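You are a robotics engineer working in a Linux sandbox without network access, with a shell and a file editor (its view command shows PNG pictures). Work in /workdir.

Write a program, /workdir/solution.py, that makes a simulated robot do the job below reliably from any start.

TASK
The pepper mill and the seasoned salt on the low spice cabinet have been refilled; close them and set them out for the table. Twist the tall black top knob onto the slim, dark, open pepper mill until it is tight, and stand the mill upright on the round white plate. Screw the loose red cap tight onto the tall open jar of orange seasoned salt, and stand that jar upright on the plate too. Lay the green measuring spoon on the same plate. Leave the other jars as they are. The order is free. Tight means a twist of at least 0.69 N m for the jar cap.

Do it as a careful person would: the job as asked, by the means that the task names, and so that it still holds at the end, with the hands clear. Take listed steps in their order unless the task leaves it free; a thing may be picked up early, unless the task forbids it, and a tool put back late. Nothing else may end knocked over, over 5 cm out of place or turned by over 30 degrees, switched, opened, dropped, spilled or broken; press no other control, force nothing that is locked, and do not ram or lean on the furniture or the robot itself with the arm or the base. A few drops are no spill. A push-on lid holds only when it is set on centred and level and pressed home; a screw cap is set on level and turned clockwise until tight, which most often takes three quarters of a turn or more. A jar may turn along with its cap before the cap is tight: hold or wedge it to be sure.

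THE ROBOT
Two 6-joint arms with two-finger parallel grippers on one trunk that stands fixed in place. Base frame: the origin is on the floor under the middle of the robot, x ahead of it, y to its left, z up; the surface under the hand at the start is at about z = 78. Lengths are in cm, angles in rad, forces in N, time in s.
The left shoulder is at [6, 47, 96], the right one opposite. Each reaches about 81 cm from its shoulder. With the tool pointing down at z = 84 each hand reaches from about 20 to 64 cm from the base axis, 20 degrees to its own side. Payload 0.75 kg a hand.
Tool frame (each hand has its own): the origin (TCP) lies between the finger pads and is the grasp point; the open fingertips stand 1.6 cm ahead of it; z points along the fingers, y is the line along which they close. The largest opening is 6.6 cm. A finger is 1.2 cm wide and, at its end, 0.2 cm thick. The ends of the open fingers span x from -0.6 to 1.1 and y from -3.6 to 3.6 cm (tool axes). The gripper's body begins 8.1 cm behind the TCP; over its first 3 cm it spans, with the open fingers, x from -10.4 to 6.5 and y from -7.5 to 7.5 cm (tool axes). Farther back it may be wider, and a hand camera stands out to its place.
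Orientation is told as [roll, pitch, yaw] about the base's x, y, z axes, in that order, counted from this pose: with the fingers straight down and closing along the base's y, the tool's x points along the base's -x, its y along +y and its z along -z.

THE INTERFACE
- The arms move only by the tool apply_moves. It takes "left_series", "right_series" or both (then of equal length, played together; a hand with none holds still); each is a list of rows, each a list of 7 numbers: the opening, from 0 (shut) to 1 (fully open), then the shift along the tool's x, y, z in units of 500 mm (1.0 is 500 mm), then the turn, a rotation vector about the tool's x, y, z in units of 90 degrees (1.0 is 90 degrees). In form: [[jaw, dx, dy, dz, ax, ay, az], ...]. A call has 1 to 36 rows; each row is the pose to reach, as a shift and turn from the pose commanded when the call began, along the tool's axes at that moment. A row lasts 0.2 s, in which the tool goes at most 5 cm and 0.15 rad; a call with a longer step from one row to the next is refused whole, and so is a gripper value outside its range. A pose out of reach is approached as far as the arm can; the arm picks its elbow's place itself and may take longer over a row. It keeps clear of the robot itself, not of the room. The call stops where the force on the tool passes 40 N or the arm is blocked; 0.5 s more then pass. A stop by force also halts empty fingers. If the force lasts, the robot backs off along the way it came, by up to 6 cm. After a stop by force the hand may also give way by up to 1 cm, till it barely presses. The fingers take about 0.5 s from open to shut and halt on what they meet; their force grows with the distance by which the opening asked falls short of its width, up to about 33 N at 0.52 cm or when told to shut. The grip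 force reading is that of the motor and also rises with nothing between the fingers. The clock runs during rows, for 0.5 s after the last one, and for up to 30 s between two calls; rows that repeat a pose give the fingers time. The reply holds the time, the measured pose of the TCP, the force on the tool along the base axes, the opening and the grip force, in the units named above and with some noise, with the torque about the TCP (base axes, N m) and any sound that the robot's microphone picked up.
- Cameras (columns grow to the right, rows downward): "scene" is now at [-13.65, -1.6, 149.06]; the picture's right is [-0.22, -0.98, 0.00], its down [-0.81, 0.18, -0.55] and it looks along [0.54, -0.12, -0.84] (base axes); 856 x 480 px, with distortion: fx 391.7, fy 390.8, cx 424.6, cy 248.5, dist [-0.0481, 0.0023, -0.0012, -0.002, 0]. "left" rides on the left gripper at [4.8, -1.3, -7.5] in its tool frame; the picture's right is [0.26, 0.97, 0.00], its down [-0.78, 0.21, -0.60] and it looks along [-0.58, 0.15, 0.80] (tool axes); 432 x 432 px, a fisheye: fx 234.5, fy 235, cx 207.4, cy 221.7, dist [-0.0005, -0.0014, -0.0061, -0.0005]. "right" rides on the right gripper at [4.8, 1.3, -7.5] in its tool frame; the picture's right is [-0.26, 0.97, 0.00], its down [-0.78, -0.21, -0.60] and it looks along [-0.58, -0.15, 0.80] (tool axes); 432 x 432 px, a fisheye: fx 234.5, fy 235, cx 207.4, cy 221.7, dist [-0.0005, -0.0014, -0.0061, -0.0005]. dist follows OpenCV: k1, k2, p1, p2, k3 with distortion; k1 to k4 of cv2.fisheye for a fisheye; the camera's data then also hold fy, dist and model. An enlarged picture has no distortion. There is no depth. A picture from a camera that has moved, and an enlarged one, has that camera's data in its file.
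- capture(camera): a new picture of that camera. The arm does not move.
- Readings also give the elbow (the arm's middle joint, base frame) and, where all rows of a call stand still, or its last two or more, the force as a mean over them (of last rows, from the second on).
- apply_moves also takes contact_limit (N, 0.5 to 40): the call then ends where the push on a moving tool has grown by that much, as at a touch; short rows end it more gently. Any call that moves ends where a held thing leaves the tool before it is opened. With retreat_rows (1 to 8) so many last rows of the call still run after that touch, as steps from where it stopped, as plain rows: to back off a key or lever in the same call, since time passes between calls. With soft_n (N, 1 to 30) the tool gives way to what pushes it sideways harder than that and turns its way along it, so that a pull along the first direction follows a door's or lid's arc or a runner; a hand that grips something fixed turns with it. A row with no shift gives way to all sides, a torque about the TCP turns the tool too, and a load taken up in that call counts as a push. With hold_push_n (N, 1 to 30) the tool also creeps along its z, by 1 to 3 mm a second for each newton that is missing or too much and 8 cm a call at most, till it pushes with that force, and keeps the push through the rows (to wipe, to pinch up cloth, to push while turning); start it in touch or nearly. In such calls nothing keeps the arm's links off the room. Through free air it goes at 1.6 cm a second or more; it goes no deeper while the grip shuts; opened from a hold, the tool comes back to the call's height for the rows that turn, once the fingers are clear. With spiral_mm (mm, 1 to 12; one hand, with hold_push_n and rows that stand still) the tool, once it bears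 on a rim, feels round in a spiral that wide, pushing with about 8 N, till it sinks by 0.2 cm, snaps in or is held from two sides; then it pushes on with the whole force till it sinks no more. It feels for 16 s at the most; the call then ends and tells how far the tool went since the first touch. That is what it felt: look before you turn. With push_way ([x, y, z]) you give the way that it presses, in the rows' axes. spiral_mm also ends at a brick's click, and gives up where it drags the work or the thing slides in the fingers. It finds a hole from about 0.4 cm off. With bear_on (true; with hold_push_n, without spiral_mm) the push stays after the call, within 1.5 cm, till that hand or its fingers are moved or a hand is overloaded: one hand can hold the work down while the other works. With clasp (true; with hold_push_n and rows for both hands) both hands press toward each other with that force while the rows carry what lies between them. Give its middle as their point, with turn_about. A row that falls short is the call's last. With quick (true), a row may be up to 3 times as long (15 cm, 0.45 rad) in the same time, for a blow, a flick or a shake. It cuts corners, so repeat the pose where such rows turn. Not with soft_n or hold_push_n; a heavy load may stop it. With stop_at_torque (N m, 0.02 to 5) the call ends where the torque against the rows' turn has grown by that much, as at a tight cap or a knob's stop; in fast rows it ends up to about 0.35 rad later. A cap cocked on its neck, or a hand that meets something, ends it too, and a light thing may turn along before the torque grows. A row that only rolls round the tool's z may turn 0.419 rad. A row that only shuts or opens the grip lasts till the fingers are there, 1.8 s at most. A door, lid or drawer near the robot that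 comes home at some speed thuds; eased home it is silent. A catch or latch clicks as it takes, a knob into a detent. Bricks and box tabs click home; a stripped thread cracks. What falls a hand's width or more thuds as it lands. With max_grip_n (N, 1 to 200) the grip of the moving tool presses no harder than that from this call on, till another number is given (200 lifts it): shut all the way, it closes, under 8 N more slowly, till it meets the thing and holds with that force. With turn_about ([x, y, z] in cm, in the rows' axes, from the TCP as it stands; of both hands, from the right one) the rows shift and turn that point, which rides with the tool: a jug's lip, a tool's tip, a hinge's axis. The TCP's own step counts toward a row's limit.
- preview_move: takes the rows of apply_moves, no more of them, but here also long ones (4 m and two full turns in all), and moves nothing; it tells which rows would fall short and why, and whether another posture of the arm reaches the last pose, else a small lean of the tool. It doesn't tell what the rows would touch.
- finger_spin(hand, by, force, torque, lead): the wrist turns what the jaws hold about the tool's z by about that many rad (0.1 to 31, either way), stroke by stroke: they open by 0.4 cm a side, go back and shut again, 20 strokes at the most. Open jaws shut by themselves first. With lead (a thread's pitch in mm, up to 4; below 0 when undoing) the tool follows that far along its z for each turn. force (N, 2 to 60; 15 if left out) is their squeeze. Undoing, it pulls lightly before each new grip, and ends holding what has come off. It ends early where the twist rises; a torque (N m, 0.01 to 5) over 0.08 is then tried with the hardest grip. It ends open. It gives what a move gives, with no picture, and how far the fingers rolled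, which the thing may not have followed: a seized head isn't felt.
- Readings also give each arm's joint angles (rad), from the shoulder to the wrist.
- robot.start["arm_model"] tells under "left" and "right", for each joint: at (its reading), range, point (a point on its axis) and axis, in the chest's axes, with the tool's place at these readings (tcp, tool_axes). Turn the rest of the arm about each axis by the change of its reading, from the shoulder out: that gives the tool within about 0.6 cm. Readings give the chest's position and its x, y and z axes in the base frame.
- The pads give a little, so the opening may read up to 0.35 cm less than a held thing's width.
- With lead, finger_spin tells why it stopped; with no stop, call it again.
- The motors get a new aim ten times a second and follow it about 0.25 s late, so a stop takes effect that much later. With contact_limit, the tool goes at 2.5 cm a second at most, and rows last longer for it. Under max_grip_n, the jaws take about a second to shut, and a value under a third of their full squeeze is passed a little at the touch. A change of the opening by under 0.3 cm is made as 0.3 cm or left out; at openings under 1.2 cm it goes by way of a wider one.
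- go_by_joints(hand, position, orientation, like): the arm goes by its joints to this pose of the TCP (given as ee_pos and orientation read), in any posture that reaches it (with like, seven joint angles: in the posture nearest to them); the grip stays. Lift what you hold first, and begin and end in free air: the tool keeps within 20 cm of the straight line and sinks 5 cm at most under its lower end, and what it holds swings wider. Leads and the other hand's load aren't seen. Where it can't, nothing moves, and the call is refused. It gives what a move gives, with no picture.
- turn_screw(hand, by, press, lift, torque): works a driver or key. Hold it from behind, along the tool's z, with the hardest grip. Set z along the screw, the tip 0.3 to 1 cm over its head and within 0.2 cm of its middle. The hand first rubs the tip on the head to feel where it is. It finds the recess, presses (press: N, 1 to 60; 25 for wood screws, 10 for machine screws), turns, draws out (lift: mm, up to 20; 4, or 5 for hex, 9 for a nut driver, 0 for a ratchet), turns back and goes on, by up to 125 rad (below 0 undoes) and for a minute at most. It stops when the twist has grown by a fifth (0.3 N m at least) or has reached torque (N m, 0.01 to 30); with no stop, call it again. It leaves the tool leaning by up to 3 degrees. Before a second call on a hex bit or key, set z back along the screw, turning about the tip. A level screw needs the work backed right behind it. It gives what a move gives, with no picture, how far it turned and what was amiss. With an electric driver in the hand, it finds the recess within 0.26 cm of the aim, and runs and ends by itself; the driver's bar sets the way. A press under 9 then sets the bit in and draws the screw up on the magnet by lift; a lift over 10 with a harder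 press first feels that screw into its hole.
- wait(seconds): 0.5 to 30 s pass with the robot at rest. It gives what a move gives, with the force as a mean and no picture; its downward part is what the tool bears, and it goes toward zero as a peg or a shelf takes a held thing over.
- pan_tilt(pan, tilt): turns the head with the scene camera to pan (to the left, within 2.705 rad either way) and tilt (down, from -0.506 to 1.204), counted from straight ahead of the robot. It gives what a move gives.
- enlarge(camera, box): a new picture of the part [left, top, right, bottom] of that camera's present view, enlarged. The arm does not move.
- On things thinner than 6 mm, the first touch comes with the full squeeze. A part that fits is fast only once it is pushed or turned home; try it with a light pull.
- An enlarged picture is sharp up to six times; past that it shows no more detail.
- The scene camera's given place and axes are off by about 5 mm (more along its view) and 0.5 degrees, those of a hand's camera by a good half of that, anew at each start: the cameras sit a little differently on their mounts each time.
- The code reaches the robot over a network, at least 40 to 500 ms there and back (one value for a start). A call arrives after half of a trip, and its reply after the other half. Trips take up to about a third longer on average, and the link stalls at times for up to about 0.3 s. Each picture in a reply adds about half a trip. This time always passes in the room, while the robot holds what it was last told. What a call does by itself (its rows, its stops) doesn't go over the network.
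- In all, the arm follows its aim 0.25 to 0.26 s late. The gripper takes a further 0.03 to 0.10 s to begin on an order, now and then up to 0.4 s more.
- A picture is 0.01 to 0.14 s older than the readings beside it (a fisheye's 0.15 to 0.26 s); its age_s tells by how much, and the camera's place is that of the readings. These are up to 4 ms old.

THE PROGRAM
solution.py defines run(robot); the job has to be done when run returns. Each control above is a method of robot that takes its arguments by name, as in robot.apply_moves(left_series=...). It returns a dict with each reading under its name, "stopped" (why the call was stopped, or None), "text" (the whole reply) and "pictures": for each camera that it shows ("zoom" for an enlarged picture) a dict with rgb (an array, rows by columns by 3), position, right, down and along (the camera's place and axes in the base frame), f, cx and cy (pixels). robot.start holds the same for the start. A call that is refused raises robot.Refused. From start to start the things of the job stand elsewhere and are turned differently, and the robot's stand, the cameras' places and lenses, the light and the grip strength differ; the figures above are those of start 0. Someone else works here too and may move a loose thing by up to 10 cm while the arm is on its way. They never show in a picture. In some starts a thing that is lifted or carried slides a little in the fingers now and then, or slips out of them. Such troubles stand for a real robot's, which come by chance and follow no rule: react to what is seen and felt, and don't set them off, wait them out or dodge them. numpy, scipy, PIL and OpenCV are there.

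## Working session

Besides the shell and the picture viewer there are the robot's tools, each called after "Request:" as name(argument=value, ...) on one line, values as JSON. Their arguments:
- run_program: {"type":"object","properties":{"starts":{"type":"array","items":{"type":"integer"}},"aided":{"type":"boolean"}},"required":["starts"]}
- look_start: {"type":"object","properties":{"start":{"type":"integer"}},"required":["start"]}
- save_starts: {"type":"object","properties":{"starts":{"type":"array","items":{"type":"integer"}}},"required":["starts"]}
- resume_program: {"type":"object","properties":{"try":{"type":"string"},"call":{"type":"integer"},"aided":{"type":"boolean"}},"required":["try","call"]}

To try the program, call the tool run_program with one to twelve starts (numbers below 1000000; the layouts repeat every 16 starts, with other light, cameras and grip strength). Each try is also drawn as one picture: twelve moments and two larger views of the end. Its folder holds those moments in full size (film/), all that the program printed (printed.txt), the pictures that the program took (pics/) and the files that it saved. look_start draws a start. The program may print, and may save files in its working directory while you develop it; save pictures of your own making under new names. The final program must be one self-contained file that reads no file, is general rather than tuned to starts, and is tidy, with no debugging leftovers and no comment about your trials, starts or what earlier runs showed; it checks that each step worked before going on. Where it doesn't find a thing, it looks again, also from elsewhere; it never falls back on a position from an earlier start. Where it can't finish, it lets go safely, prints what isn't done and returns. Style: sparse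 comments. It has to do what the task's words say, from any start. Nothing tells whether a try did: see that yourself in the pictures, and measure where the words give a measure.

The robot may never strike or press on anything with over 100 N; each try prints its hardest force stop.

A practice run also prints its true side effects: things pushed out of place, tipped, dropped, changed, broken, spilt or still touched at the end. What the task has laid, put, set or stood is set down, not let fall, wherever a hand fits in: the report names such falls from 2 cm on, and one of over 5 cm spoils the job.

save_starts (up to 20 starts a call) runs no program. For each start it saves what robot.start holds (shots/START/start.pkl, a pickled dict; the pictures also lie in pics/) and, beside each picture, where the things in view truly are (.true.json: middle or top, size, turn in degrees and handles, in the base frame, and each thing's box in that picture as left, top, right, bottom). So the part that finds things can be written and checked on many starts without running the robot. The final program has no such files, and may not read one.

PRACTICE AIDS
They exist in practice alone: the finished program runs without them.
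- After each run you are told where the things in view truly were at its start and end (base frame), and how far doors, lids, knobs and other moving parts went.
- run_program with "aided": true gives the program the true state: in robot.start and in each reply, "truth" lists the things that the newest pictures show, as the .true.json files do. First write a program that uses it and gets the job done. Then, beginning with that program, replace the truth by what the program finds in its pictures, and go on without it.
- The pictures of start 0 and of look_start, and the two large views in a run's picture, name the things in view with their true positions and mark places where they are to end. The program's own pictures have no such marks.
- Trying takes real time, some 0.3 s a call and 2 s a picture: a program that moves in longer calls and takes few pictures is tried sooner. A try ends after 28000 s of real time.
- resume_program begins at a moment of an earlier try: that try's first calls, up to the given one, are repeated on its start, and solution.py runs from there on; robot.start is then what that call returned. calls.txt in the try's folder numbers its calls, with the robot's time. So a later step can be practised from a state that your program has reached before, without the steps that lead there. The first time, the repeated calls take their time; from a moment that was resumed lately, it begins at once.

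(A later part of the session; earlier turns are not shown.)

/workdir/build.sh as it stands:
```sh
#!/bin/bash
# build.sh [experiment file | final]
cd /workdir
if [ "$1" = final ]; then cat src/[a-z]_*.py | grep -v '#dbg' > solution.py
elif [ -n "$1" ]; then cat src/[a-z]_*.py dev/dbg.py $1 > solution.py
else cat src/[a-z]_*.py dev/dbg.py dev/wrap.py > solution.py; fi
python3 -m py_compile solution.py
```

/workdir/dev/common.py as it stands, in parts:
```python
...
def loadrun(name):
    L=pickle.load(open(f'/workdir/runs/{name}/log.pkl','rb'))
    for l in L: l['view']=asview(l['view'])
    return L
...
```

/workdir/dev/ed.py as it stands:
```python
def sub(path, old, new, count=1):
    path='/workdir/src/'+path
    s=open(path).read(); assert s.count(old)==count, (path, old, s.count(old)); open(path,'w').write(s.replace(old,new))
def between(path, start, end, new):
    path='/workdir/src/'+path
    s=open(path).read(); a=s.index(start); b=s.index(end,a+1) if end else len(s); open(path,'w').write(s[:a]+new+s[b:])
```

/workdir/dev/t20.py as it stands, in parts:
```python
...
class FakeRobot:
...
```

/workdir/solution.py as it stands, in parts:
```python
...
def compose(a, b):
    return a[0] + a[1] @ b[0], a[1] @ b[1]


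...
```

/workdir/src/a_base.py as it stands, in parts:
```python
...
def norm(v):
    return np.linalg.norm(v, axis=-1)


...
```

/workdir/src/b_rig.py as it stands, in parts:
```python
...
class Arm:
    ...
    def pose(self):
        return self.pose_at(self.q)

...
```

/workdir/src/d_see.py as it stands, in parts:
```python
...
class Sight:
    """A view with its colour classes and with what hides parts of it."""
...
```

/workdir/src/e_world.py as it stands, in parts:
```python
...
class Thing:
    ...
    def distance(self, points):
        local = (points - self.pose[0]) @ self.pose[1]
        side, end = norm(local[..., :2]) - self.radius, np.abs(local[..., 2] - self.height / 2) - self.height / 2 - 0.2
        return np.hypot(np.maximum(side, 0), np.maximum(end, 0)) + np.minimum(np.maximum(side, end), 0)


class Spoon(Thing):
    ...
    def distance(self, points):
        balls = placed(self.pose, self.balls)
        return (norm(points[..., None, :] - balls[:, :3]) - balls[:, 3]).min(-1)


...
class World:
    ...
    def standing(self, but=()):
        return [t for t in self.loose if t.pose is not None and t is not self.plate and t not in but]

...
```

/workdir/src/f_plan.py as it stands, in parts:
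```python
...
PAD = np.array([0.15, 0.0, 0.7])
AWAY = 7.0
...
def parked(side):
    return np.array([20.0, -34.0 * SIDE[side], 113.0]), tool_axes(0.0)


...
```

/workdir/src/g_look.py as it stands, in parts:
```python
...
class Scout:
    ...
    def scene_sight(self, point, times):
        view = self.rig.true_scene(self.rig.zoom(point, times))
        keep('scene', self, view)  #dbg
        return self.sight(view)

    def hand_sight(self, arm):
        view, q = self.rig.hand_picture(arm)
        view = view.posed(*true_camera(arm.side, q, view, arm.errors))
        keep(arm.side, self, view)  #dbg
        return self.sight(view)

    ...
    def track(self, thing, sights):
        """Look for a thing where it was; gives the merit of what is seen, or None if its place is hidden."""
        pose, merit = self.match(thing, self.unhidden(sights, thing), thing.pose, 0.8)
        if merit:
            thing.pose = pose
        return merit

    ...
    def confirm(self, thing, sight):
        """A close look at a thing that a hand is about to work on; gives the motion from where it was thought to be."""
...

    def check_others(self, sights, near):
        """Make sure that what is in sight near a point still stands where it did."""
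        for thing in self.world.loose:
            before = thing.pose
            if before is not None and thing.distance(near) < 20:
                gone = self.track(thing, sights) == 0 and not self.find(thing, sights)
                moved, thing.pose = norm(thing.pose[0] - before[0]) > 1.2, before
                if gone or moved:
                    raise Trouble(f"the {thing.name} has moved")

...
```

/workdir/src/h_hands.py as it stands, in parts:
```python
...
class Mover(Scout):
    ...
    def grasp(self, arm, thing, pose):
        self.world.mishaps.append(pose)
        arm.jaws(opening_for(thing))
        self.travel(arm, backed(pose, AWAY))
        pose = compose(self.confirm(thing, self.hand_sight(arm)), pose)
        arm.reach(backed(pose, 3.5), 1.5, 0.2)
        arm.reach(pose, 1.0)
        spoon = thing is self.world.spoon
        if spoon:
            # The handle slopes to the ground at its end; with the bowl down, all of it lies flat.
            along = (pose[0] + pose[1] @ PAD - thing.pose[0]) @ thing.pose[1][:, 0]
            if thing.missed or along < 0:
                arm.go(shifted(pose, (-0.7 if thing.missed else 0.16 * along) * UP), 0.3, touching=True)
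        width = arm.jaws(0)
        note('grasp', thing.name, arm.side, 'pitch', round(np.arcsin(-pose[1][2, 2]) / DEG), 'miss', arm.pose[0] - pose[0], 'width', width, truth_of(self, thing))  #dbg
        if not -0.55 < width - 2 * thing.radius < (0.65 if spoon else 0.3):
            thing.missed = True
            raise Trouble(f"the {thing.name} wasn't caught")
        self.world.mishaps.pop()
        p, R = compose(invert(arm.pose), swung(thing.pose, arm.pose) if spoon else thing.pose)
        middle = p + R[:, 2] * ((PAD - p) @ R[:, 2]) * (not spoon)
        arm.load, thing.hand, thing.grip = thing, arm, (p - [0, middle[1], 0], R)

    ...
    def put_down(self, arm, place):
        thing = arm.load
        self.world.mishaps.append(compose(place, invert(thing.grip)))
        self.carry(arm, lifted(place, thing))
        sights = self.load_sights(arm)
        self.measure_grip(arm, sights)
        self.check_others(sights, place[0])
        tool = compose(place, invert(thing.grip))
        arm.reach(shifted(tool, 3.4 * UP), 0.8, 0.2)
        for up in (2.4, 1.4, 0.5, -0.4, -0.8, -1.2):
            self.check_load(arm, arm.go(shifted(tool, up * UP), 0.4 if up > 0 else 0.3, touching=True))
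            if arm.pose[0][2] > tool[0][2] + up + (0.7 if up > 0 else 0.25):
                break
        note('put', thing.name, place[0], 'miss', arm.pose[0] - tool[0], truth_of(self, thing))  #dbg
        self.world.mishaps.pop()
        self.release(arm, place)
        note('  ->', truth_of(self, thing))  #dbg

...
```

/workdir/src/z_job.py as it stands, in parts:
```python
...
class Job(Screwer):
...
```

Request:
run_program(starts=[0,1,3,4,5,8,10,11,12,13], aided=true)

```text
start 0: the program ran to its end; ended at 837 s after 460 calls; force stops 0; side effects: none; picture: runs/026_start0/film.png
truly, at the start (base frame, cm): peppercorns jar middle [32.3, 0.2, 84.2], turned -82.0 degrees; dinner plate middle [51.0, 0.0, 79.2], turned -90.0 degrees; seasoned salt jar middle [31.8, 8.7, 86.4], turned 114.0 degrees; teaspoon measure middle [26.4, -23.1, 78.4], turned -17.0 degrees; jar cap middle [45.0, -22.0, 93.5], turned -72.0 degrees; jar cap middle [27.0, 2.0, 79.8], turned -90.0 degrees; spray cap middle [27.0, -34.0, 97.0], turned -75.0 degrees; jar cap middle [28.0, 17.0, 79.1], turned -90.0 degrees; meat tenderizer jar middle [45.0, -22.0, 86.1], turned -72.0 degrees; cooking spray can middle [27.0, -34.0, 88.0], turned -75.0 degrees; jar cap middle [53.0, -25.4, 94.5], turned -72.0 degrees; jar cap middle [43.0, -36.8, 97.0], turned -72.0 degrees; jar cap middle [30.0, -38.9, 89.5], turned -72.0 degrees; ranch mix box middle [62.1, -18.4, 103.3], turned -90.0 degrees; minced onion jar middle [53.0, -25.4, 86.6], turned -72.0 degrees; garlic powder jar middle [63.7, -13.8, 105.6], turned -57.0 degrees
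truly, at the end (base frame, cm): peppercorns jar middle [55.3, -3.1, 84.8], turned -120.0 degrees; dinner plate middle [51.0, 0.0, 79.2], turned -90.0 degrees; seasoned salt jar middle [47.7, 2.2, 87.0], turned 96.0 degrees; teaspoon measure middle [50.2, -2.7, 79.3], turned 58.0 degrees; spray cap middle [27.0, -34.0, 97.0], turned -75.0 degrees; jar cap middle [30.0, -38.9, 89.5], turned -72.0 degrees; cooking spray can middle [27.0, -34.0, 88.0], turned -75.0 degrees; jar cap middle [43.0, -36.8, 97.0], turned -72.0 degrees; jar cap middle [33.0, -43.0, 85.7], turned -72.0 degrees; popcorn salt jar middle [30.0, -38.9, 84.1], turned -72.0 degrees; jar cap middle [45.0, -22.0, 93.5], turned -72.0 degrees; steak seasoning jar middle [43.0, -36.8, 87.9], turned -72.0 degrees; white pepper jar middle [33.0, -43.0, 82.1], turned -72.0 degrees; jar cap middle [53.0, -40.9, 96.5], turned -72.0 degrees; jar cap middle [53.0, -25.4, 94.5], turned -72.0 degrees; meat tenderizer jar middle [45.0, -22.0, 86.1], turned -72.0 degrees
truly, parts that move: wide spice cabinet drawer slides from 0 (shut) to 300 (open) mm: 0 at the start, 0 to 0 on the way, 0 at the end
false belief lay spoon plate [1.  7.4 0. ]
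the plate has moved

start 1: the program ran to its end; ended at 902 s after 504 calls; force stops 0; side effects: none; picture: runs/026_start1/film.png
truly, at the start (base frame, cm): peppercorns jar middle [32.7, -7.7, 84.2], turned -25.0 degrees; dinner plate middle [51.0, -5.0, 79.2], turned -90.0 degrees; seasoned salt jar middle [29.0, 4.6, 86.4], turned -95.0 degrees; teaspoon measure middle [26.0, -23.1, 78.4], turned -66.0 degrees; jar cap middle [45.0, -27.0, 93.5], turned -72.0 degrees; spray cap middle [27.0, -39.0, 97.0], turned -75.0 degrees; jar cap middle [28.0, 12.0, 79.1], turned -90.0 degrees; meat tenderizer jar middle [45.0, -27.0, 86.1], turned -72.0 degrees; jar cap middle [27.0, -3.0, 79.8], turned -90.0 degrees; jar cap middle [53.0, -30.4, 94.5], turned -72.0 degrees; jar cap middle [43.0, -41.8, 97.0], turned -72.0 degrees; cooking spray can middle [27.0, -39.0, 88.0], turned -75.0 degrees; jar cap middle [30.0, -43.9, 89.5], turned -72.0 degrees; ranch mix box middle [62.1, -23.3, 103.3], turned -90.0 degrees; minced onion jar middle [53.0, -30.4, 86.6], turned -72.0 degrees; garlic powder jar middle [63.7, -18.7, 105.6], turned -57.0 degrees
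truly, at the end (base frame, cm): peppercorns jar middle [52.3, -9.8, 84.8], turned -49.0 degrees; dinner plate middle [51.0, -5.0, 79.2], turned -90.0 degrees; seasoned salt jar middle [48.2, -2.0, 87.0], turned -113.0 degrees; teaspoon measure middle [50.7, -6.3, 79.0], turned -137.0 degrees; spray cap middle [27.0, -39.0, 97.0], turned -75.0 degrees; jar cap middle [30.0, -43.9, 89.5], turned -72.0 degrees; cooking spray can middle [27.0, -39.0, 88.0], turned -75.0 degrees; jar cap middle [43.0, -41.8, 97.0], turned -72.0 degrees; jar cap middle [45.0, -27.0, 93.5], turned -72.0 degrees; popcorn salt jar middle [30.0, -43.9, 84.1], turned -72.0 degrees; jar cap middle [33.0, -48.0, 85.7], turned -72.0 degrees; steak seasoning jar middle [43.0, -41.8, 87.9], turned -72.0 degrees; white pepper jar middle [33.0, -48.0, 82.1], turned -72.0 degrees; jar cap middle [53.0, -30.4, 94.5], turned -72.0 degrees; meat tenderizer jar middle [45.0, -27.0, 86.1], turned -72.0 degrees; jar cap middle [53.0, -45.9, 96.5], turned -72.0 degrees
truly, parts that move: wide spice cabinet drawer slides from 0 (shut) to 300 (open) mm: 0 at the start, 0 to 0 on the way, 0 at the end
false belief close salt jar salt jar [4.7 2.3 0. ]
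the salt jar has moved

start 3: the program ran to its end; ended at 627 s after 443 calls; force stops 0; side effects: none; picture: runs/026_start3/film.png
truly, at the start (base frame, cm): peppercorns jar middle [30.9, -11.2, 84.2], turned 136.0 degrees; dinner plate middle [51.0, -5.0, 79.2], turned -90.0 degrees; seasoned salt jar middle [39.5, 16.6, 86.4], turned 4.0 degrees; teaspoon measure middle [30.2, -29.3, 78.4], turned 177.0 degrees; jar cap middle [28.0, 12.0, 79.1], turned -90.0 degrees; jar cap middle [45.0, -27.0, 93.5], turned -72.0 degrees; jar cap middle [27.0, -3.0, 79.8], turned -90.0 degrees; spray cap middle [27.0, -39.0, 97.0], turned -75.0 degrees; celery salt jar middle [63.7, 0.0, 106.0], turned -45.0 degrees; jar cap middle [63.7, 0.0, 111.1], turned -45.0 degrees; meat tenderizer jar middle [45.0, -27.0, 86.1], turned -72.0 degrees; onion salt jar middle [63.7, 5.1, 120.5], turned -52.0 degrees; jar cap middle [53.0, -30.4, 94.5], turned -72.0 degrees; bay leaves jar middle [63.7, -5.6, 106.0], turned -48.0 degrees; jar cap middle [63.7, -5.6, 111.0], turned -48.0 degrees; garlic pepper jar middle [63.4, -0.4, 121.4], turned -58.0 degrees
truly, at the end (base frame, cm): peppercorns jar middle [54.0, -8.8, 84.8], turned 51.0 degrees; dinner plate middle [51.0, -5.0, 79.2], turned -90.0 degrees; seasoned salt jar middle [47.9, -1.7, 87.0], turned -9.0 degrees; teaspoon measure middle [51.0, -6.1, 79.0], turned 44.0 degrees; spray cap middle [27.0, -39.0, 97.0], turned -75.0 degrees; jar cap middle [30.0, -43.9, 89.5], turned -72.0 degrees; cooking spray can middle [27.0, -39.0, 88.0], turned -75.0 degrees; jar cap middle [43.0, -41.8, 97.0], turned -72.0 degrees; jar cap middle [45.0, -27.0, 93.5], turned -72.0 degrees; popcorn salt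 jar middle [30.0, -43.9, 84.1], turned -72.0 degrees; jar cap middle [33.0, -48.0, 85.7], turned -72.0 degrees; steak seasoning jar middle [43.0, -41.8, 87.9], turned -72.0 degrees; jar cap middle [53.0, -30.4, 94.5], turned -72.0 degrees; meat tenderizer jar middle [45.0, -27.0, 86.1], turned -72.0 degrees; jar cap middle [53.0, -45.9, 96.5], turned -72.0 degrees; minced onion jar middle [53.0, -30.4, 86.6], turned -72.0 degrees
truly, parts that move: wide spice cabinet drawer slides from 0 (shut) to 300 (open) mm: 0 at the start, 0 to 0 on the way, 0 at the end
false belief lay spoon spoon [-0.  7.  0.]
the spoon has moved

start 4: the program ran to its end; ended at 614 s after 384 calls; force stops 0; side effects: none; picture: runs/026_start4/film.png
truly, at the start (base frame, cm): peppercorns jar middle [25.9, -10.2, 84.2], turned 71.0 degrees; dinner plate middle [51.0, -5.0, 79.2], turned -90.0 degrees; seasoned salt jar middle [40.2, 13.9, 86.4], turned 32.0 degrees; teaspoon measure middle [24.6, -24.9, 78.4], turned 100.0 degrees; jar cap middle [45.0, -27.0, 93.5], turned -72.0 degrees; meat tenderizer jar middle [45.0, -27.0, 86.1], turned -72.0 degrees; spray cap middle [27.0, -39.0, 97.0], turned -75.0 degrees; jar cap middle [53.0, -30.4, 94.5], turned -72.0 degrees; jar cap middle [27.0, -3.0, 79.8], turned -90.0 degrees; jar cap middle [43.0, -41.8, 97.0], turned -72.0 degrees; ranch mix box middle [62.1, -23.3, 103.3], turned -90.0 degrees; jar cap middle [28.0, 12.0, 79.1], turned -90.0 degrees; garlic powder jar middle [63.7, -18.7, 105.6], turned -57.0 degrees; jar cap middle [63.7, -18.7, 110.3], turned -57.0 degrees; cooking spray can middle [27.0, -39.0, 88.0], turned -75.0 degrees; bay leaves jar middle [63.7, -5.6, 106.0], turned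 -48.0 degrees
truly, at the end (base frame, cm): peppercorns jar middle [52.5, -10.0, 84.8], turned 17.0 degrees; dinner plate middle [51.0, -5.0, 79.2], turned -90.0 degrees; seasoned salt jar middle [47.9, -2.3, 87.0], turned 1.0 degrees; teaspoon measure middle [49.6, -7.4, 79.0], turned -136.0 degrees; spray cap middle [27.0, -39.0, 97.0], turned -75.0 degrees; jar cap middle [30.0, -43.9, 89.5], turned -72.0 degrees; cooking spray can middle [27.0, -39.0, 88.0], turned -75.0 degrees; jar cap middle [43.0, -41.8, 97.0], turned -72.0 degrees; jar cap middle [45.0, -27.0, 93.5], turned -72.0 degrees; popcorn salt jar middle [30.0, -43.9, 84.1], turned -72.0 degrees; jar cap middle [33.0, -48.0, 85.7], turned -72.0 degrees; steak seasoning jar middle [43.0, -41.8, 87.9], turned -72.0 degrees; white pepper jar middle [33.0, -48.0, 82.1], turned -72.0 degrees; jar cap middle [53.0, -30.4, 94.5], turned -72.0 degrees; meat tenderizer jar middle [45.0, -27.0, 86.1], turned -72.0 degrees; jar cap middle [53.0, -45.9, 96.5], turned -72.0 degrees
truly, parts that move: wide spice cabinet drawer slides from 0 (shut) to 300 (open) mm: 0 at the start, 0 to 0 on the way, 0 at the end
false belief close salt jar red cap [-3.  -4.6  0. ]
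the red cap has moved

start 5: the program ran to its end; ended at 1057 s after 532 calls; force stops 0; side effects: none; picture: runs/026_start5/film.png
truly, at the start (base frame, cm): peppercorns jar middle [33.5, -7.6, 84.2], turned 78.0 degrees; dinner plate middle [56.0, 0.0, 79.2], turned -90.0 degrees; seasoned salt jar middle [43.9, 20.8, 86.4], turned 95.0 degrees; teaspoon measure middle [40.0, -21.8, 78.4], turned -71.0 degrees; jar cap middle [32.0, 2.0, 79.8], turned -90.0 degrees; spray cap middle [32.0, -34.0, 97.0], turned -75.0 degrees; jar cap middle [50.0, -22.0, 93.5], turned -72.0 degrees; cooking spray can middle [32.0, -34.0, 88.0], turned -75.0 degrees; meat tenderizer jar middle [50.0, -22.0, 86.1], turned -72.0 degrees; jar cap middle [33.0, 17.0, 79.1], turned -90.0 degrees; jar cap middle [35.0, -38.9, 89.5], turned -72.0 degrees; jar cap middle [58.0, -25.4, 94.5], turned -72.0 degrees; jar cap middle [48.0, -36.8, 97.0], turned -72.0 degrees; popcorn salt jar middle [35.0, -38.9, 84.1], turned -72.0 degrees; steak seasoning jar middle [48.0, -36.8, 87.9], turned -72.0 degrees; minced onion jar middle [58.0, -25.4, 86.6], turned -72.0 degrees
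truly, at the end (base frame, cm): peppercorns jar middle [59.7, -3.7, 84.8], turned 85.0 degrees; dinner plate middle [56.0, 0.0, 79.2], turned -90.0 degrees; seasoned salt jar middle [53.2, 3.0, 87.0], turned 50.0 degrees; teaspoon measure middle [56.0, -1.1, 79.0], turned -137.0 degrees; spray cap middle [32.0, -34.0, 97.0], turned -75.0 degrees; jar cap middle [35.0, -38.9, 89.5], turned -72.0 degrees; cooking spray can middle [32.0, -34.0, 88.0], turned -75.0 degrees; jar cap middle [48.0, -36.8, 97.0], turned -72.0 degrees; popcorn salt jar middle [35.0, -38.9, 84.1], turned -72.0 degrees; jar cap middle [38.0, -43.0, 85.7], turned -72.0 degrees; white pepper jar middle [38.0, -43.0, 82.1], turned -72.0 degrees; jar cap middle [50.0, -22.0, 93.5], turned -72.0 degrees; steak seasoning jar middle [48.0, -36.8, 87.9], turned -72.0 degrees; jar cap middle [58.0, -40.9, 96.5], turned -72.0 degrees; meat tenderizer jar middle [50.0, -22.0, 86.1], turned -72.0 degrees; jar cap middle [58.0, -25.4, 94.5], turned -72.0 degrees
truly, parts that move: wide spice cabinet drawer slides from 0 (shut) to 300 (open) mm: 0 at the start, 0 to 0 on the way, 0 at the end
false belief stand pepper mill plate [-5.  5.  0.]
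the plate has moved

start 8: the program ran to its end; ended at 696 s after 423 calls; force stops 0; side effects: none; picture: runs/026_start8/film.png
truly, at the start (base frame, cm): peppercorns jar middle [33.6, -8.6, 84.2], turned -87.0 degrees; dinner plate middle [51.0, 0.0, 79.2], turned -90.0 degrees; seasoned salt jar middle [34.0, 10.0, 86.4], turned -90.0 degrees; teaspoon measure middle [27.8, -22.8, 78.4], turned 15.0 degrees; jar cap middle [45.0, -22.0, 93.5], turned -72.0 degrees; spray cap middle [27.0, -34.0, 97.0], turned -75.0 degrees; meat tenderizer jar middle [45.0, -22.0, 86.1], turned -72.0 degrees; jar cap middle [53.0, -25.4, 94.5], turned -72.0 degrees; jar cap middle [43.0, -36.8, 97.0], turned -72.0 degrees; jar cap middle [28.0, 17.0, 79.1], turned -90.0 degrees; cooking spray can middle [27.0, -34.0, 88.0], turned -75.0 degrees; jar cap middle [30.0, -38.9, 89.5], turned -72.0 degrees; jar cap middle [27.0, 2.0, 79.8], turned -90.0 degrees; ranch mix box middle [62.1, -18.3, 103.3], turned -90.0 degrees; minced onion jar middle [53.0, -25.4, 86.6], turned -72.0 degrees; steak seasoning jar middle [43.0, -36.8, 87.9], turned -72.0 degrees
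truly, at the end (base frame, cm): peppercorns jar middle [52.6, -4.9, 84.8], turned -117.0 degrees; dinner plate middle [51.0, 0.0, 79.2], turned -90.0 degrees; seasoned salt jar middle [48.0, 3.1, 87.0], turned -83.0 degrees; teaspoon measure middle [51.0, -1.2, 79.0], turned -134.0 degrees; spray cap middle [27.0, -34.0, 97.0], turned -75.0 degrees; jar cap middle [30.0, -38.9, 89.5], turned -72.0 degrees; cooking spray can middle [27.0, -34.0, 88.0], turned -75.0 degrees; jar cap middle [43.0, -36.8, 97.0], turned -72.0 degrees; jar cap middle [33.0, -43.0, 85.7], turned -72.0 degrees; popcorn salt jar middle [30.0, -38.9, 84.1], turned -72.0 degrees; jar cap middle [45.0, -22.0, 93.5], turned -72.0 degrees; steak seasoning jar middle [43.0, -36.8, 87.9], turned -72.0 degrees; white pepper jar middle [33.0, -43.0, 82.1], turned -72.0 degrees; jar cap middle [53.0, -40.9, 96.5], turned -72.0 degrees; jar cap middle [53.0, -25.4, 94.5], turned -72.0 degrees; meat tenderizer jar middle [45.0, -22.0, 86.1], turned -72.0 degrees
false belief tighten salt jar salt jar [-5.4  5.2  0. ]
the salt jar has moved

start 10: the program ran to its end; ended at 613 s after 419 calls; force stops 0; side effects: none; picture: runs/026_start10/film.png
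truly, at the start (base frame, cm): peppercorns jar middle [27.2, -6.5, 84.2], turned -29.0 degrees; dinner plate middle [51.0, 0.0, 79.2], turned -90.0 degrees; seasoned salt jar middle [38.9, 18.1, 86.4], turned -93.0 degrees; teaspoon measure middle [32.5, -18.7, 78.4], turned -102.0 degrees; jar cap middle [45.0, -22.0, 93.5], turned -72.0 degrees; spray cap middle [27.0, -34.0, 97.0], turned -75.0 degrees; jar cap middle [28.0, 17.0, 79.1], turned -90.0 degrees; jar cap middle [27.0, 2.0, 79.8], turned -90.0 degrees; meat tenderizer jar middle [45.0, -22.0, 86.1], turned -72.0 degrees; cooking spray can middle [27.0, -34.0, 88.0], turned -75.0 degrees; jar cap middle [53.0, -25.4, 94.5], turned -72.0 degrees; jar cap middle [43.0, -36.8, 97.0], turned -72.0 degrees; jar cap middle [30.0, -38.9, 89.5], turned -72.0 degrees; celery salt jar middle [63.7, 5.0, 106.0], turned -45.0 degrees; jar cap middle [63.7, 5.0, 111.1], turned -45.0 degrees; onion salt jar middle [63.7, 10.1, 120.5], turned -52.0 degrees
truly, at the end (base frame, cm): peppercorns jar middle [54.9, -3.5, 84.8], turned -117.0 degrees; dinner plate middle [51.0, 0.0, 79.2], turned -90.0 degrees; seasoned salt jar middle [48.3, 2.8, 87.0], turned -94.0 degrees; teaspoon measure middle [51.0, -1.1, 79.0], turned 46.0 degrees; spray cap middle [27.0, -34.0, 97.0], turned -75.0 degrees; jar cap middle [30.0, -38.9, 89.5], turned -72.0 degrees; cooking spray can middle [27.0, -34.0, 88.0], turned -75.0 degrees; jar cap middle [43.0, -36.8, 97.0], turned -72.0 degrees; jar cap middle [33.0, -43.0, 85.7], turned -72.0 degrees; popcorn salt jar middle [30.0, -38.9, 84.1], turned -72.0 degrees; jar cap middle [45.0, -22.0, 93.5], turned -72.0 degrees; steak seasoning jar middle [43.0, -36.8, 87.9], turned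 -72.0 degrees; white pepper jar middle [33.0, -43.0, 82.1], turned -72.0 degrees; jar cap middle [53.0, -40.9, 96.5], turned -72.0 degrees; jar cap middle [53.0, -25.4, 94.5], turned -72.0 degrees; meat tenderizer jar middle [45.0, -22.0, 86.1], turned -72.0 degrees
truly, parts that move: wide spice cabinet drawer slides from 0 (shut) to 300 (open) mm: 0 at the start, 0 to 0 on the way, 0 at the end
false belief stand pepper mill pepper mill [ 6.9 -0.3  0. ]
the pepper mill has moved

start 11: the program ran to its end; ended at 758 s after 473 calls; force stops 0; side effects: none; picture: runs/026_start11/film.png
truly, at the start (base frame, cm): peppercorns jar middle [23.5, -3.7, 84.2], turned 98.0 degrees; dinner plate middle [51.0, 0.0, 79.2], turned -90.0 degrees; seasoned salt jar middle [34.0, 10.0, 86.4], turned -90.0 degrees; teaspoon measure middle [24.9, -15.0, 78.3], turned -10.0 degrees; spray cap middle [27.0, -34.0, 97.0], turned -75.0 degrees; jar cap middle [28.0, 17.0, 79.1], turned -90.0 degrees; jar cap middle [45.0, -22.0, 93.5], turned -72.0 degrees; jar cap middle [27.0, 2.0, 79.8], turned -90.0 degrees; meat tenderizer jar middle [45.0, -22.0, 86.1], turned -72.0 degrees; jar cap middle [43.0, -36.8, 97.0], turned -72.0 degrees; cooking spray can middle [27.0, -34.0, 88.0], turned -75.0 degrees; jar cap middle [53.0, -25.4, 94.5], turned -72.0 degrees; celery salt jar middle [63.7, 5.0, 106.0], turned -45.0 degrees; jar cap middle [63.7, 5.0, 111.1], turned -45.0 degrees; jar cap middle [30.0, -38.9, 89.5], turned -72.0 degrees; onion salt jar middle [63.7, 10.1, 120.5], turned -52.0 degrees
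truly, at the end (base frame, cm): peppercorns jar middle [52.6, -4.7, 84.8], turned 168.0 degrees; dinner plate middle [51.0, 0.0, 79.2], turned -90.0 degrees; seasoned salt jar middle [47.8, 2.9, 87.0], turned -105.0 degrees; teaspoon measure middle [50.6, -1.1, 79.0], turned -133.0 degrees; spray cap middle [27.0, -34.0, 97.0], turned -75.0 degrees; jar cap middle [30.0, -38.9, 89.5], turned -72.0 degrees; cooking spray can middle [27.0, -34.0, 88.0], turned -75.0 degrees; jar cap middle [43.0, -36.8, 97.0], turned -72.0 degrees; jar cap middle [33.0, -43.0, 85.7], turned -72.0 degrees; popcorn salt jar middle [30.0, -38.9, 84.1], turned -72.0 degrees; jar cap middle [45.0, -22.0, 93.5], turned -72.0 degrees; steak seasoning jar middle [43.0, -36.8, 87.9], turned -72.0 degrees; white pepper jar middle [33.0, -43.0, 82.1], turned -72.0 degrees; jar cap middle [53.0, -40.9, 96.5], turned -72.0 degrees; jar cap middle [53.0, -25.4, 94.5], turned -72.0 degrees; meat tenderizer jar middle [45.0, -22.0, 86.1], turned -72.0 degrees
truly, parts that move: wide spice cabinet drawer slides from 0 (shut) to 300 (open) mm: 0 at the start, 0 to 0 on the way, 0 at the end
false belief lay spoon plate [ 4.3 -4.4  0. ]
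the plate has moved

start 12: the program ran to its end; ended at 723 s after 463 calls; force stops 1, the hardest at 52 N; side effects: none; picture: runs/026_start12/film.png
truly, at the start (base frame, cm): peppercorns jar middle [28.7, -10.8, 84.2], turned 31.0 degrees; dinner plate middle [51.0, -5.0, 79.2], turned -90.0 degrees; seasoned salt jar middle [36.1, 14.1, 86.4], turned -64.0 degrees; teaspoon measure middle [25.2, -21.9, 78.3], turned 22.0 degrees; jar cap middle [45.0, -27.0, 93.5], turned -72.0 degrees; spray cap middle [27.0, -39.0, 97.0], turned -75.0 degrees; jar cap middle [28.0, 12.0, 79.1], turned -90.0 degrees; jar cap middle [43.0, -41.8, 97.0], turned -72.0 degrees; jar cap middle [53.0, -30.4, 94.5], turned -72.0 degrees; jar cap middle [27.0, -3.0, 79.8], turned -90.0 degrees; meat tenderizer jar middle [45.0, -27.0, 86.1], turned -72.0 degrees; jar cap middle [63.7, -18.8, 110.3], turned -57.0 degrees; ranch mix box middle [62.1, -23.4, 103.3], turned -90.0 degrees; cooking spray can middle [27.0, -39.0, 88.0], turned -75.0 degrees; garlic powder jar middle [63.7, -18.8, 105.6], turned -57.0 degrees; chili powder jar middle [63.6, -16.5, 120.8], turned -70.0 degrees
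truly, at the end (base frame, cm): peppercorns jar middle [54.0, -8.7, 84.8], turned -46.0 degrees; dinner plate middle [51.0, -5.0, 79.2], turned -90.0 degrees; seasoned salt jar middle [48.5, -1.9, 87.0], turned -84.0 degrees; teaspoon measure middle [50.9, -6.4, 79.0], turned 41.0 degrees; spray cap middle [27.0, -39.0, 97.0], turned -75.0 degrees; jar cap middle [30.0, -43.9, 89.5], turned -72.0 degrees; cooking spray can middle [27.0, -39.0, 88.0], turned -75.0 degrees; jar cap middle [43.0, -41.8, 97.0], turned -72.0 degrees; jar cap middle [45.0, -27.0, 93.5], turned -72.0 degrees; popcorn salt jar middle [30.0, -43.9, 84.1], turned -72.0 degrees; jar cap middle [33.0, -48.0, 85.7], turned -72.0 degrees; steak seasoning jar middle [43.0, -41.8, 87.9], turned -72.0 degrees; jar cap middle [53.0, -30.4, 94.5], turned -72.0 degrees; meat tenderizer jar middle [45.0, -27.0, 86.1], turned -72.0 degrees; jar cap middle [53.0, -45.9, 96.5], turned -72.0 degrees; minced onion jar middle [53.0, -30.4, 86.6], turned -72.0 degrees
truly, parts that move: wide spice cabinet drawer slides from 0 (shut) to 300 (open) mm: 0 at the start, 0 to 0 on the way, 0 at the end
false belief close salt jar salt jar [5.2 4.1 0. ]
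the left arm was stopped

start 13: the program ran to its end; ended at 830 s after 488 calls; force stops 0; side effects: none; picture: runs/026_start13/film.png
truly, at the start (base frame, cm): peppercorns jar middle [34.1, -1.2, 84.2], turned 102.0 degrees; dinner plate middle [51.0, 0.0, 79.2], turned -90.0 degrees; seasoned salt jar middle [37.9, 20.1, 86.4], turned 167.0 degrees; teaspoon measure middle [34.6, -21.9, 78.4], turned 17.0 degrees; jar cap middle [45.0, -22.0, 93.5], turned -72.0 degrees; spray cap middle [27.0, -34.0, 97.0], turned -75.0 degrees; jar cap middle [27.0, 2.0, 79.8], turned -90.0 degrees; meat tenderizer jar middle [45.0, -22.0, 86.1], turned -72.0 degrees; jar cap middle [28.0, 17.0, 79.1], turned -90.0 degrees; jar cap middle [53.0, -25.4, 94.5], turned -72.0 degrees; cooking spray can middle [27.0, -34.0, 88.0], turned -75.0 degrees; jar cap middle [43.0, -36.8, 97.0], turned -72.0 degrees; onion salt jar middle [63.7, 10.1, 120.5], turned -52.0 degrees; jar cap middle [30.0, -38.9, 89.5], turned -72.0 degrees; ranch mix box middle [62.1, -18.3, 103.3], turned -90.0 degrees; garlic powder jar middle [63.7, -13.7, 105.6], turned -57.0 degrees
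truly, at the end (base frame, cm): peppercorns jar middle [55.0, -3.6, 84.8], turned -149.0 degrees; dinner plate middle [51.3, 0.1, 79.2], turned -91.0 degrees; seasoned salt jar middle [48.3, 3.1, 87.0], turned 154.0 degrees; teaspoon measure middle [51.2, -1.0, 79.0], turned 46.0 degrees; spray cap middle [27.0, -34.0, 97.0], turned -75.0 degrees; jar cap middle [30.0, -38.9, 89.5], turned -72.0 degrees; cooking spray can middle [27.0, -34.0, 88.0], turned -75.0 degrees; jar cap middle [43.0, -36.8, 97.0], turned -72.0 degrees; jar cap middle [33.0, -43.0, 85.7], turned -72.0 degrees; popcorn salt jar middle [30.0, -38.9, 84.1], turned -72.0 degrees; jar cap middle [45.0, -22.0, 93.5], turned -72.0 degrees; steak seasoning jar middle [43.0, -36.8, 87.9], turned -72.0 degrees; white pepper jar middle [33.0, -43.0, 82.1], turned -72.0 degrees; jar cap middle [53.0, -40.9, 96.5], turned -72.0 degrees; jar cap middle [53.0, -25.4, 94.5], turned -72.0 degrees; meat tenderizer jar middle [45.0, -22.0, 86.1], turned -72.0 degrees
truly, parts that move: wide spice cabinet drawer slides from 0 (shut) to 300 (open) mm: 0 at the start, 0 to 0 on the way, 0 at the end
false belief tighten pepper mill pepper mill [ 2.  -7.4  0. ]
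the pepper mill isn't where it was
```

```bash
cd /workdir && grep -A22 'FALSE' runs/026_start12/notes.txt | cut -c1-190; echo; grep -A10 'FALSE' runs/026_start1/notes.txt | cut -c1-190; echo; grep -A10 'FALSE' runs/026_start13/notes.txt | cut -c1-190; echo; grep -h 'rings' runs/02[456]_*/notes.txt | awk '{print $NF}' | sort -n | tr '\n' ' '
```

```text
FALSE BELIEF close salt jar [35.79 14.61 78.  ] [40.95 18.7  78.  ]
STEP 166.5 close salt jar
  !! 182.0 apply_moves stopped in row 4 (left hand): the force on the tool passed its limit at 52 N (the readings are from after the stop); the commanded pose is now the measured one
TROUBLE 182.0 the left arm was stopped
  match salt jar [41.33 19.06 78.  ] [-0.  0.  1.] 0.02 0.03 82
  search salt jar [36.  14.4 78. ] [ 0. -0.  1.] 1.66 True tracked 0.0
STEP 186.0 close salt jar
grasp red cap left pitch 90 miss [ 0.05 -0.2   0.22] width 4.88 red cap [28.0, 12.0, 79.2] yaw -90 tilt 0
  grip red cap [0.25 0.03 2.24] change [0.13 0.03 0.02] turn [ 0. -0. -0.] 0.78
  rings [ 0.05 -0.04 16.8 ] 0.56
    0.1 [-0.03  0.12 -0.18] 
    -0.15 [ 0.06  0.02 -0.05] 
    -0.35 [ 0.07  0.03 -0.14] 
    -0.55 [-0.12  0.02 -0.12] 
    -0.9 [ 0.03  0.   -0.15] 
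    -1.5 [-0.08 -0.   -0.05] red cap [36.2, 13.9, 94.4] yaw 16 tilt 0 | salt jar [36.3, 13.8, 86.4] yaw -64 tilt 0
    -1.850000000000002 [-0.04  0.03  0.16] red cap [36.3, 13.9, 94.3] yaw 16 tilt 0 | salt jar [36.3, 13.9, 86.4] yaw -64 tilt 0
  top [-0.14  0.12 15.23] 0.83 30
STEP 255.4 close pepper mill
grasp knob right pitch 90 miss [0.08 0.06 0.08] width 3.19 knob [26.9, -2.9, 79.9] yaw -90 tilt 0
  grip knob [0.01 0.15 3.06] change [-0.07  0.15 -0.02] turn [-0.  0.  0.] 0.68
  rings [0.1  0.02 8.77] 1.08
    0.1 [ 0.09 -0.01 -0.11] 

FALSE BELIEF close salt jar [32.    4.05 78.  ] [36.75  6.33 78.  ]
STEP 268.6 close salt jar
grasp red cap left pitch 90 miss [-0.05 -0.04  0.03] width 4.96 red cap [28.0, 12.1, 79.2] yaw -90 tilt 0
  grip red cap [0.15 0.06 2.02] change [ 0.1   0.06 -0.01] turn [-0. -0. -0.] 0.82
  rings [-0.6 -0.1 16.8] 0.07
  match salt jar [36.43  6.04 78.  ] [-0.  0.  1.] 0.01 0.02 82
  match salt jar [37.03  5.07 78.  ] [-0.  0.  1.] 0.09 0.09 164
  search salt jar [31.98  4.01 78.  ] [-0.  0.  1.] 1.21 True tracked 0.0
TROUBLE 300.8 the salt jar has moved
  grip red cap [0.14 0.09 2.1 ] change [-0.01  0.03  0.08] turn [-0. -0. -0.] 0.88
  search salt jar [32.02  4.05 78.  ] [0. 0. 1.] 1.09 True tracked 1.09

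FALSE BELIEF tighten pepper mill [33.69 -0.7  78.  ] [35.66 -8.09 78.  ]
STEP 265.1 tighten pepper mill
  match pepper mill [35.66 -8.09 78.  ] [-0.  0.  1.] 0.00 0.00 48
  match pepper mill [35.71 -7.84 78.  ] [-0.  0.  1.] -0.00 0.04 98
  match pepper mill [ 47.62 -39.91  78.  ] [0. 0. 1.] 0.13 0.19 52
  search pepper mill [ 47.62 -39.91  78.  ] [0. 0. 1.] 0.0 True tracked 0.0
TROUBLE 276.8 the pepper mill isn't where it was
  match pepper mill [35.63 -8.22 78.  ] [-0.  0.  1.] 0.00 0.02 50
  match pepper mill [ 39.09 -33.98  78.  ] [-0.  0.  1.] 0.12 0.15 50
  search pepper mill [ 39.09 -33.98  78.  ] [-0.  0.  1.] 0.0 True tracked 0.0
  match pepper mill [35.26 -7.65 78.  ] [-0.  0.  1.] 0.01 0.07 100

0.07 0.35 0.41 0.43 0.43 0.46 0.47 0.49 0.53 0.53 0.53 0.54 0.56 0.56 0.56 0.56 0.56 0.57 0.57 0.58 0.59 0.60 0.60 0.61 0.62 0.62 0.65 0.65 0.66 0.67 0.68 0.69 0.74 0.78 0.80 0.82 0.89 0.98 0.98 0.99 1.00 1.03 1.05 1.05 1.05 1.07 1.08 1.09 1.11 1.11 1.14 1.14 1.16 1.20 1.20 1.20 1.24 1.25 1.25 1.26 1.26 1.27 1.28 1.28 1.29 1.29 1.30 1.31 1.35 1.35 1.37 1.40 1.44 1.45 
```

```bash
cd /workdir && sed -n 1,200p dev/t44.py; ls runs/026_start12 runs/026_start12/pics | head -40
```

```text
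exec(open('dev/common.py').read())
L=loadrun(sys.argv[1]); t0,t1=float(sys.argv[2]),float(sys.argv[3]); ims=[]
for l in L:
    if t0<=l['t']<=t1:
        print(l['tag'],l['t'],{s:(np.round(p,1),round(bearing(R[:,2]-R[:,0])/DEG),round(np.arcsin(-R[2,2])/DEG)) for s,(p,R) in l['tools'].items()}, l['poses']['spoon'] and (l['poses']['spoon'][0],round(bearing(l['poses']['spoon'][1][:,0])/DEG)))
        im=l['view'].rgb; ims.append(cv2.resize(im,None,fx=432/im.shape[0],fy=432/im.shape[0]))
save(montage(ims,3))
runs/026_start12:
calls.txt
film
film.png
log.pkl
notes.txt
pics
printed.txt
solution.py
trace.pkl

runs/026_start12/pics:
000_left.json
000_left.png
000_right.json
000_right.png
000_scene.json
000_scene.png
005_scene.json
005_scene.png
006_zoom.json
006_zoom.png
007_zoom.json
007_zoom.png
008_zoom.json
008_zoom.png
012_left.json
012_left.png
016_left.json
016_left.png
020_left.json
020_left.png
024_left.json
024_left.png
030_left.json
030_left.png
037_left.json
037_left.png
041_left.json
041_left.png
```

```bash
cd /workdir && ./build.sh && cat dev/common.py && sed -n 1,40p dev/t20.py && sed -n 1,30p dev/t67.py
```

```text
import json,pickle,glob,sys
from PIL import Image
for f in sorted(glob.glob('/workdir/src/[a-z]_*.py')): exec(compile(open(f).read(),f,'exec'))
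np.set_printoptions(precision=2,suppress=True,linewidth=200)
def loadpic(path):
    d=json.load(open(path+'.json')); d['rgb']=np.array(Image.open(path+'.png').convert('RGB')); return View(d)
def asview(d):
    v=object.__new__(View); v.__dict__.update(d); return v
def save(im,name='dev/z.png'): Image.fromarray(np.clip(im,0,255).astype('uint8')).save(name)
def loadrun(name):
    L=pickle.load(open(f'/workdir/runs/{name}/log.pkl','rb'))
    for l in L: l['view']=asview(l['view'])
    return L
def truthof(r):
    out={}
    for t in r['truth']:
        n=t['name']
        if n=='jar cap': n={51:'cap',50:'cap',33:'knob'}.get(int(round(10*t['size'][0])),'other')
        out[{'peppercorns jar':'mill','seasoned salt jar':'salt','dinner plate':'plate','teaspoon measure':'spoon'}.get(n,n)]=t
    return out
def montage(ims,cols,scale=1):
    ims=[cv2.resize(np.clip(i,0,255).astype('uint8'),None,fx=scale,fy=scale,interpolation=cv2.INTER_AREA) for i in ims]
    ims=[i if i.ndim==3 else np.dstack([i]*3) for i in ims]
    h=max(i.shape[0] for i in ims); w=max(i.shape[1] for i in ims)
    out=np.zeros((h*((len(ims)+cols-1)//cols),w*cols,3),'uint8')
    for k,i in enumerate(ims): out[k//cols*h:k//cols*h+i.shape[0],k%cols*w:k%cols*w+i.shape[1]]=i
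    return out
S9=[0,1,2,3,5,7,9,11,12,15]
exec(open('dev/common.py').read())
import time
def note(*a): print(*a)
class FakeRobot:
    def __init__(s):
        s.start={}
        for side in SIDE:
            s.start[f'{side}_joint angles']=np.insert(inverse(side,parked(side)),2,0); s.start[f'{side}_opening']=6.6
def offline(s):
    job=Job(FakeRobot()); W=job.world
    W.clutter,W.edge,W.back,poses=pickle.load(open(f'dev/world{s}.pkl','rb'))
    for t,p in zip(W.things,poses if isinstance(poses,list) else [poses[t.name] for t in W.things]): t.pose=p
    return job
if __name__=='__main__' and len(sys.argv)>1:
  for s in S9:
    job=offline(s); W=job.world; t0=time.time()
    for top,v in ((W.cap,W.jar),(W.knob,W.mill)):
        c,p=cheapest(job.plan_capping(a,top,v,pitch*DEG) for a in job.arms for pitch in (90,75,60,45))
        print(s,top.name,f'{c:.1f}',p and (p[0].side,round(np.arcsin(-p[1][1][2,2])/DEG)),end='; '); v.top=top
    for v in (W.mill,W.jar):
        c,p=cheapest(job.plan_tightening(v,v.pose[0],a) for a in job.arms)
        print(v.name,v.pose[0][:2],f'{c:.1f}',p and (p[0].side,round(np.arcsin(-p[1][1][2,2])/DEG),round((p[2]-p[3])/DEG)),end='; ')
    print(f'{time.time()-t0:.1f}s')
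import os,sys; args=sys.argv[1:]
exec(open('dev/t66.py').read().split("if sys.argv[0]")[0])
rows={}
for r in [r for a in args for r in sorted(glob.glob(f'runs/{a}_*'))]:
    run=os.path.basename(r)
    ts=[float(x.split()[1]) for x in open(r+'/notes.txt') if x.startswith('STEP')]
    for t in (ts[0],ts[3]):
        try: job,l=world_at(run,t+0.5)
        except Exception as e: print(run,e); continue
        W=job.world; S0=[Sight(l['view'],l['balls'])]
        for th in W.loose:
            if th.pose is None: print(run,t,th.name,'not found'); continue
            S=job.unhidden(S0,th)
            pose,share,n=job.refit(th,S,th.pose); sc=likeness(S,th.parts,pose[0][None],pose[1])[0]
            spots=SPOTS[::7] if th is W.plate else np.c_[SPOTS[:,:2],W.ground(SPOTS)]
            spots=spots[(norm((spots-th.pose[0])[:,:2])>8)&(W.lookup(W.edge,spots)[0]>0)]
            turns=[(rz(a),0) for a in np.arange(0,360,12)*DEG] if th is W.spoon else [(np.eye(3),0)]
            false=(0,0,0,np.zeros(3))
            for _,p in search(S,th.parts,spots,turns)[:1]:
                p,sh,m=job.refit(th,S,p,1.0); s2=likeness(S,th.parts,p[0][None],p[1])[0]
                if m>15 and (th is W.plate or W.gap(placed(p,th.balls),[th])>-1.2) and norm(p[0]-th.pose[0])>5: false=(s2,sh,m,p[0])
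            rows.setdefault(th.name+str(getattr(th,'closed','')),[]).append((sc,share,n,*false,run,t))
for k,v in rows.items():
    print(k,len(v))
    print('  weakest true:',[f'{x[0]:.2f}+{x[1]:.2f}/{x[2]} {x[7][9:]}' for x in sorted(v,key=lambda x:x[0]+x[1])[:5]])
    print('  best false:',[f'{x[3]:.2f}+{x[4]:.2f}/{x[5]} {np.round(x[6][:2])}' for x in sorted(v,key=lambda x:-x[3]-x[4])[:4]])
```

```bash
cd /workdir && cat > dev/t73.py <<'EOF'
import os,sys; args=sys.argv[1:]
exec(open('dev/t20.py').read().split("if __name__")[0])
def note(*a): pass
total=0
for r in [r for a in args for r in sorted(glob.glob(f'runs/{a}_*'))]:
    run=os.path.basename(r); L=loadrun(run)
    for l in L:
        if l['tag']=='scene' or any(p is None for k,p in l['poses'].items() if k not in('red cap','knob')): continue
        job=Job(FakeRobot()); W=job.world
        for t in W.things: t.pose=l['poses'][t.name]
        for v in W.vessels: v.closed=v.top.pose is None
        if any(t.distance(p+R@PAD)<1.0 for t in W.standing() for p,R in l['tools'].values()): continue
        p,R=l['tools'][l['tag']]; near=p+R@PAD+AWAY*R[:,2]
        target=min(W.standing(),key=lambda t:t.distance(near))
        S=[Sight(l['view'],l['balls'])]; total+=1
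        for th in W.standing([target]):
            if th.distance(near)<20:
                before=th.pose; m=job.track(th,S); d=norm(th.pose[0]-before[0]); th.pose=before
                if m==0 or d>1.2: print(run,l['t'],'target',target.name,'|',th.name,'merit',m and round(m,2),'moved',round(d,1),'dist',round(float(th.distance(near)),1),flush=True)
print(total)
EOF
timeout 560 python3 dev/t73.py 024 026
```

```text
024_start500001 371.4 target salt jar | spoon merit 0.96 moved 1.3 dist 19.3
024_start500001 687.1 target pepper mill | spoon merit 0.0 moved 0.0 dist 12.6
024_start500001 798.3 target pepper mill | salt jar merit 0.0 moved 0.0 dist 14.1
024_start500006 149.1 target salt jar | knob merit 0.91 moved 1.3 dist 8.9
024_start500006 368.3 target pepper mill | spoon merit 0.0 moved 0.0 dist 12.7
024_start700006 345.0 target pepper mill | spoon merit 0.9 moved 2.5 dist 12.7
024_start700008 274.4 target pepper mill | spoon merit 0.0 moved 0.0 dist 18.4
024_start700008 532.2 target pepper mill | spoon merit 0.0 moved 0.0 dist 14.2
024_start700009 532.3 target pepper mill | spoon merit 0.0 moved 0.0 dist 14.0
024_start700012 300.6 target pepper mill | spoon merit 0.0 moved 0.0 dist 18.1
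024_start700014 339.2 target pepper mill | spoon merit 0.8 moved 1.2 dist 17.3
024_start700015 281.8 target salt jar | pepper mill merit 0.0 moved 0.0 dist 6.2
024_start700031 245.6 target salt jar | pepper mill merit 0.0 moved 0.0 dist 6.4
024_start700031 347.5 target salt jar | pepper mill merit 0.0 moved 0.0 dist 11.7
024_start700031 501.9 target pepper mill | spoon merit 0.0 moved 0.0 dist 18.0
024_start700031 617.0 target pepper mill | salt jar merit 0.0 moved 0.0 dist 12.3
026_start1 279.1 target red cap | knob merit 0.0 moved 0.0 dist 13.3
026_start1 342.4 target red cap | salt jar merit 0.0 moved 0.0 dist 12.2
026_start1 730.3 target pepper mill | spoon merit 0.0 moved 0.0 dist 14.2
026_start1 845.7 target pepper mill | salt jar merit 0.0 moved 0.0 dist 13.8
026_start12 380.4 target pepper mill | spoon merit 0.0 moved 0.0 dist 18.3
026_start13 659.0 target spoon | salt jar merit 0.0 moved 0.0 dist 12.9
026_start3 121.6 target red cap | salt jar merit 0.0 moved 0.0 dist 9.5
026_start8 552.6 target pepper mill | spoon merit 0.0 moved 0.0 dist 14.1
219
```

```bash
cd /workdir && cat > dev/t74.py <<'EOF'
import os,sys; args=sys.argv[1:]
exec(open('dev/t20.py').read().split("if __name__")[0])
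def note(*a): pass
total=hidden=0
for r in [r for a in args for r in sorted(glob.glob(f'runs/{a}_*'))]:
    run=os.path.basename(r); L=loadrun(run)
    for l in L:
        if l['tag']!='scene' or any(p is None for k,p in l['poses'].items() if k not in('red cap','knob')): continue
        if all(norm(p-parked(s)[0])<5 for s,(p,R) in l['tools'].items()): continue
        job=Job(FakeRobot()); W=job.world
        for t in W.things: t.pose=l['poses'][t.name]
        for v in W.vessels: v.closed=v.top.pose is None
        held=[t for t in W.standing() for p,R in l['tools'].values() if t.distance(p+R@PAD)<1.0]
        S=[Sight(l['view'],l['balls'])]
        for th in W.standing(held):
            total+=1
            before=th.pose; m=job.track(th,S); d=norm(th.pose[0]-before[0]); th.pose=before; hidden+=m is None
            if m==0 or d>1.2: print(run,l['t'],'held',[t.name for t in held],'|',th.name,'merit',m and round(m,2),'moved',round(d,1),flush=True)
print(total,hidden)
EOF
timeout 560 python3 dev/t74.py 024 026
```

```text
026_start1 300.8 held ['red cap'] | salt jar merit 0.0 moved 0.0
026_start1 300.8 held ['red cap'] | salt jar merit 0.0 moved 0.0
026_start10 386.9 held [] | pepper mill merit 0.0 moved 0.0
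026_start13 276.8 held [] | pepper mill merit 0.0 moved 0.0
026_start3 234.7 held [] | spoon merit 0.0 moved 0.0
026_start4 176.3 held [] | red cap merit -0.0 moved 0.0
026_start5 810.9 held ['pepper mill'] | spoon merit 0.0 moved 0.0
026_start8 377.2 held [] | salt jar merit 0.0 moved 0.0
868 89
```

```bash
cd /workdir && python3 - <<'EOF'
exec(open('dev/ed.py').read())
sub('h_hands.py','''        pose = compose(self.confirm(thing, self.hand_sight(arm)), pose)
''','''        self.check_places([self.scene_sight(pose[0], 2.5)], pose[0])
        pose = compose(self.confirm(thing, self.hand_sight(arm)), pose)
''')
sub('h_hands.py','self.check_others(sights, place[0])','self.check_places(sights, place[0])')
sub('g_look.py','def check_others(','def check_places(')
EOF
./build.sh final && python3 dev/lint.py; awk 'length > 120' solution.py; grep -n '#' solution.py | grep -v -- '-----'; ./build.sh dev/e11.py
```

```text
unused top ['run']
unread attrs set()
unused local outline {'eye'}
unused local middle {'eye'}
undefined top x
undefined top y
undefined top z
undefined top point
297:# The likely errors of an arm: joint zeros, camera place and turn, shoulder place, sag; and of the head's camera.
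301:# How far a joint's aim must lie beyond it, going either way: a constant and a part of the load's moment.
853:        self.faint = []  # parts that stand out only while it is held up
854:        self.slide = height / 3 * UP  # how far it may slide in the fingers
856:        self.likely = 0.68  # the least merit of a match that finds it
939:        self.knob.likely = 0.95  # much else is dark too
944:        # Distances from the top's edge and from other clutter: until they are mapped, no place counts as free.
1102:            # A load may slide down in the fingers, so it keeps farther off the ground.
1191:CLEAR = 1.15  # the merit of a match that leaves no doubt
1193:# How far a fit may shift and turn a thing.
1287:            loose[2] = 0.5  # a hand that looks from the side is less sure of its own height
1357:            # A vessel that isn't found may have lost its loose top; a top that isn't found may sit on its vessel.
1373:            # From the side, the hand judges the distance less well than the head did.
1520:            # The handle slopes to the ground at its end; with the bowl down, all of it lies flat.
1598:DIP = 0.55  # how far the rim of a slanted top hangs down
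1599:HOOKING = ((1, 0.6, 0.1), (1, -0.2, -0.15), (0.55, -0.2, -0.35), (0.25, -0.1, -0.55), (0, 0.05, -0.9))  # slant, out, up
1600:STRAIN = 0.24  # N m
```

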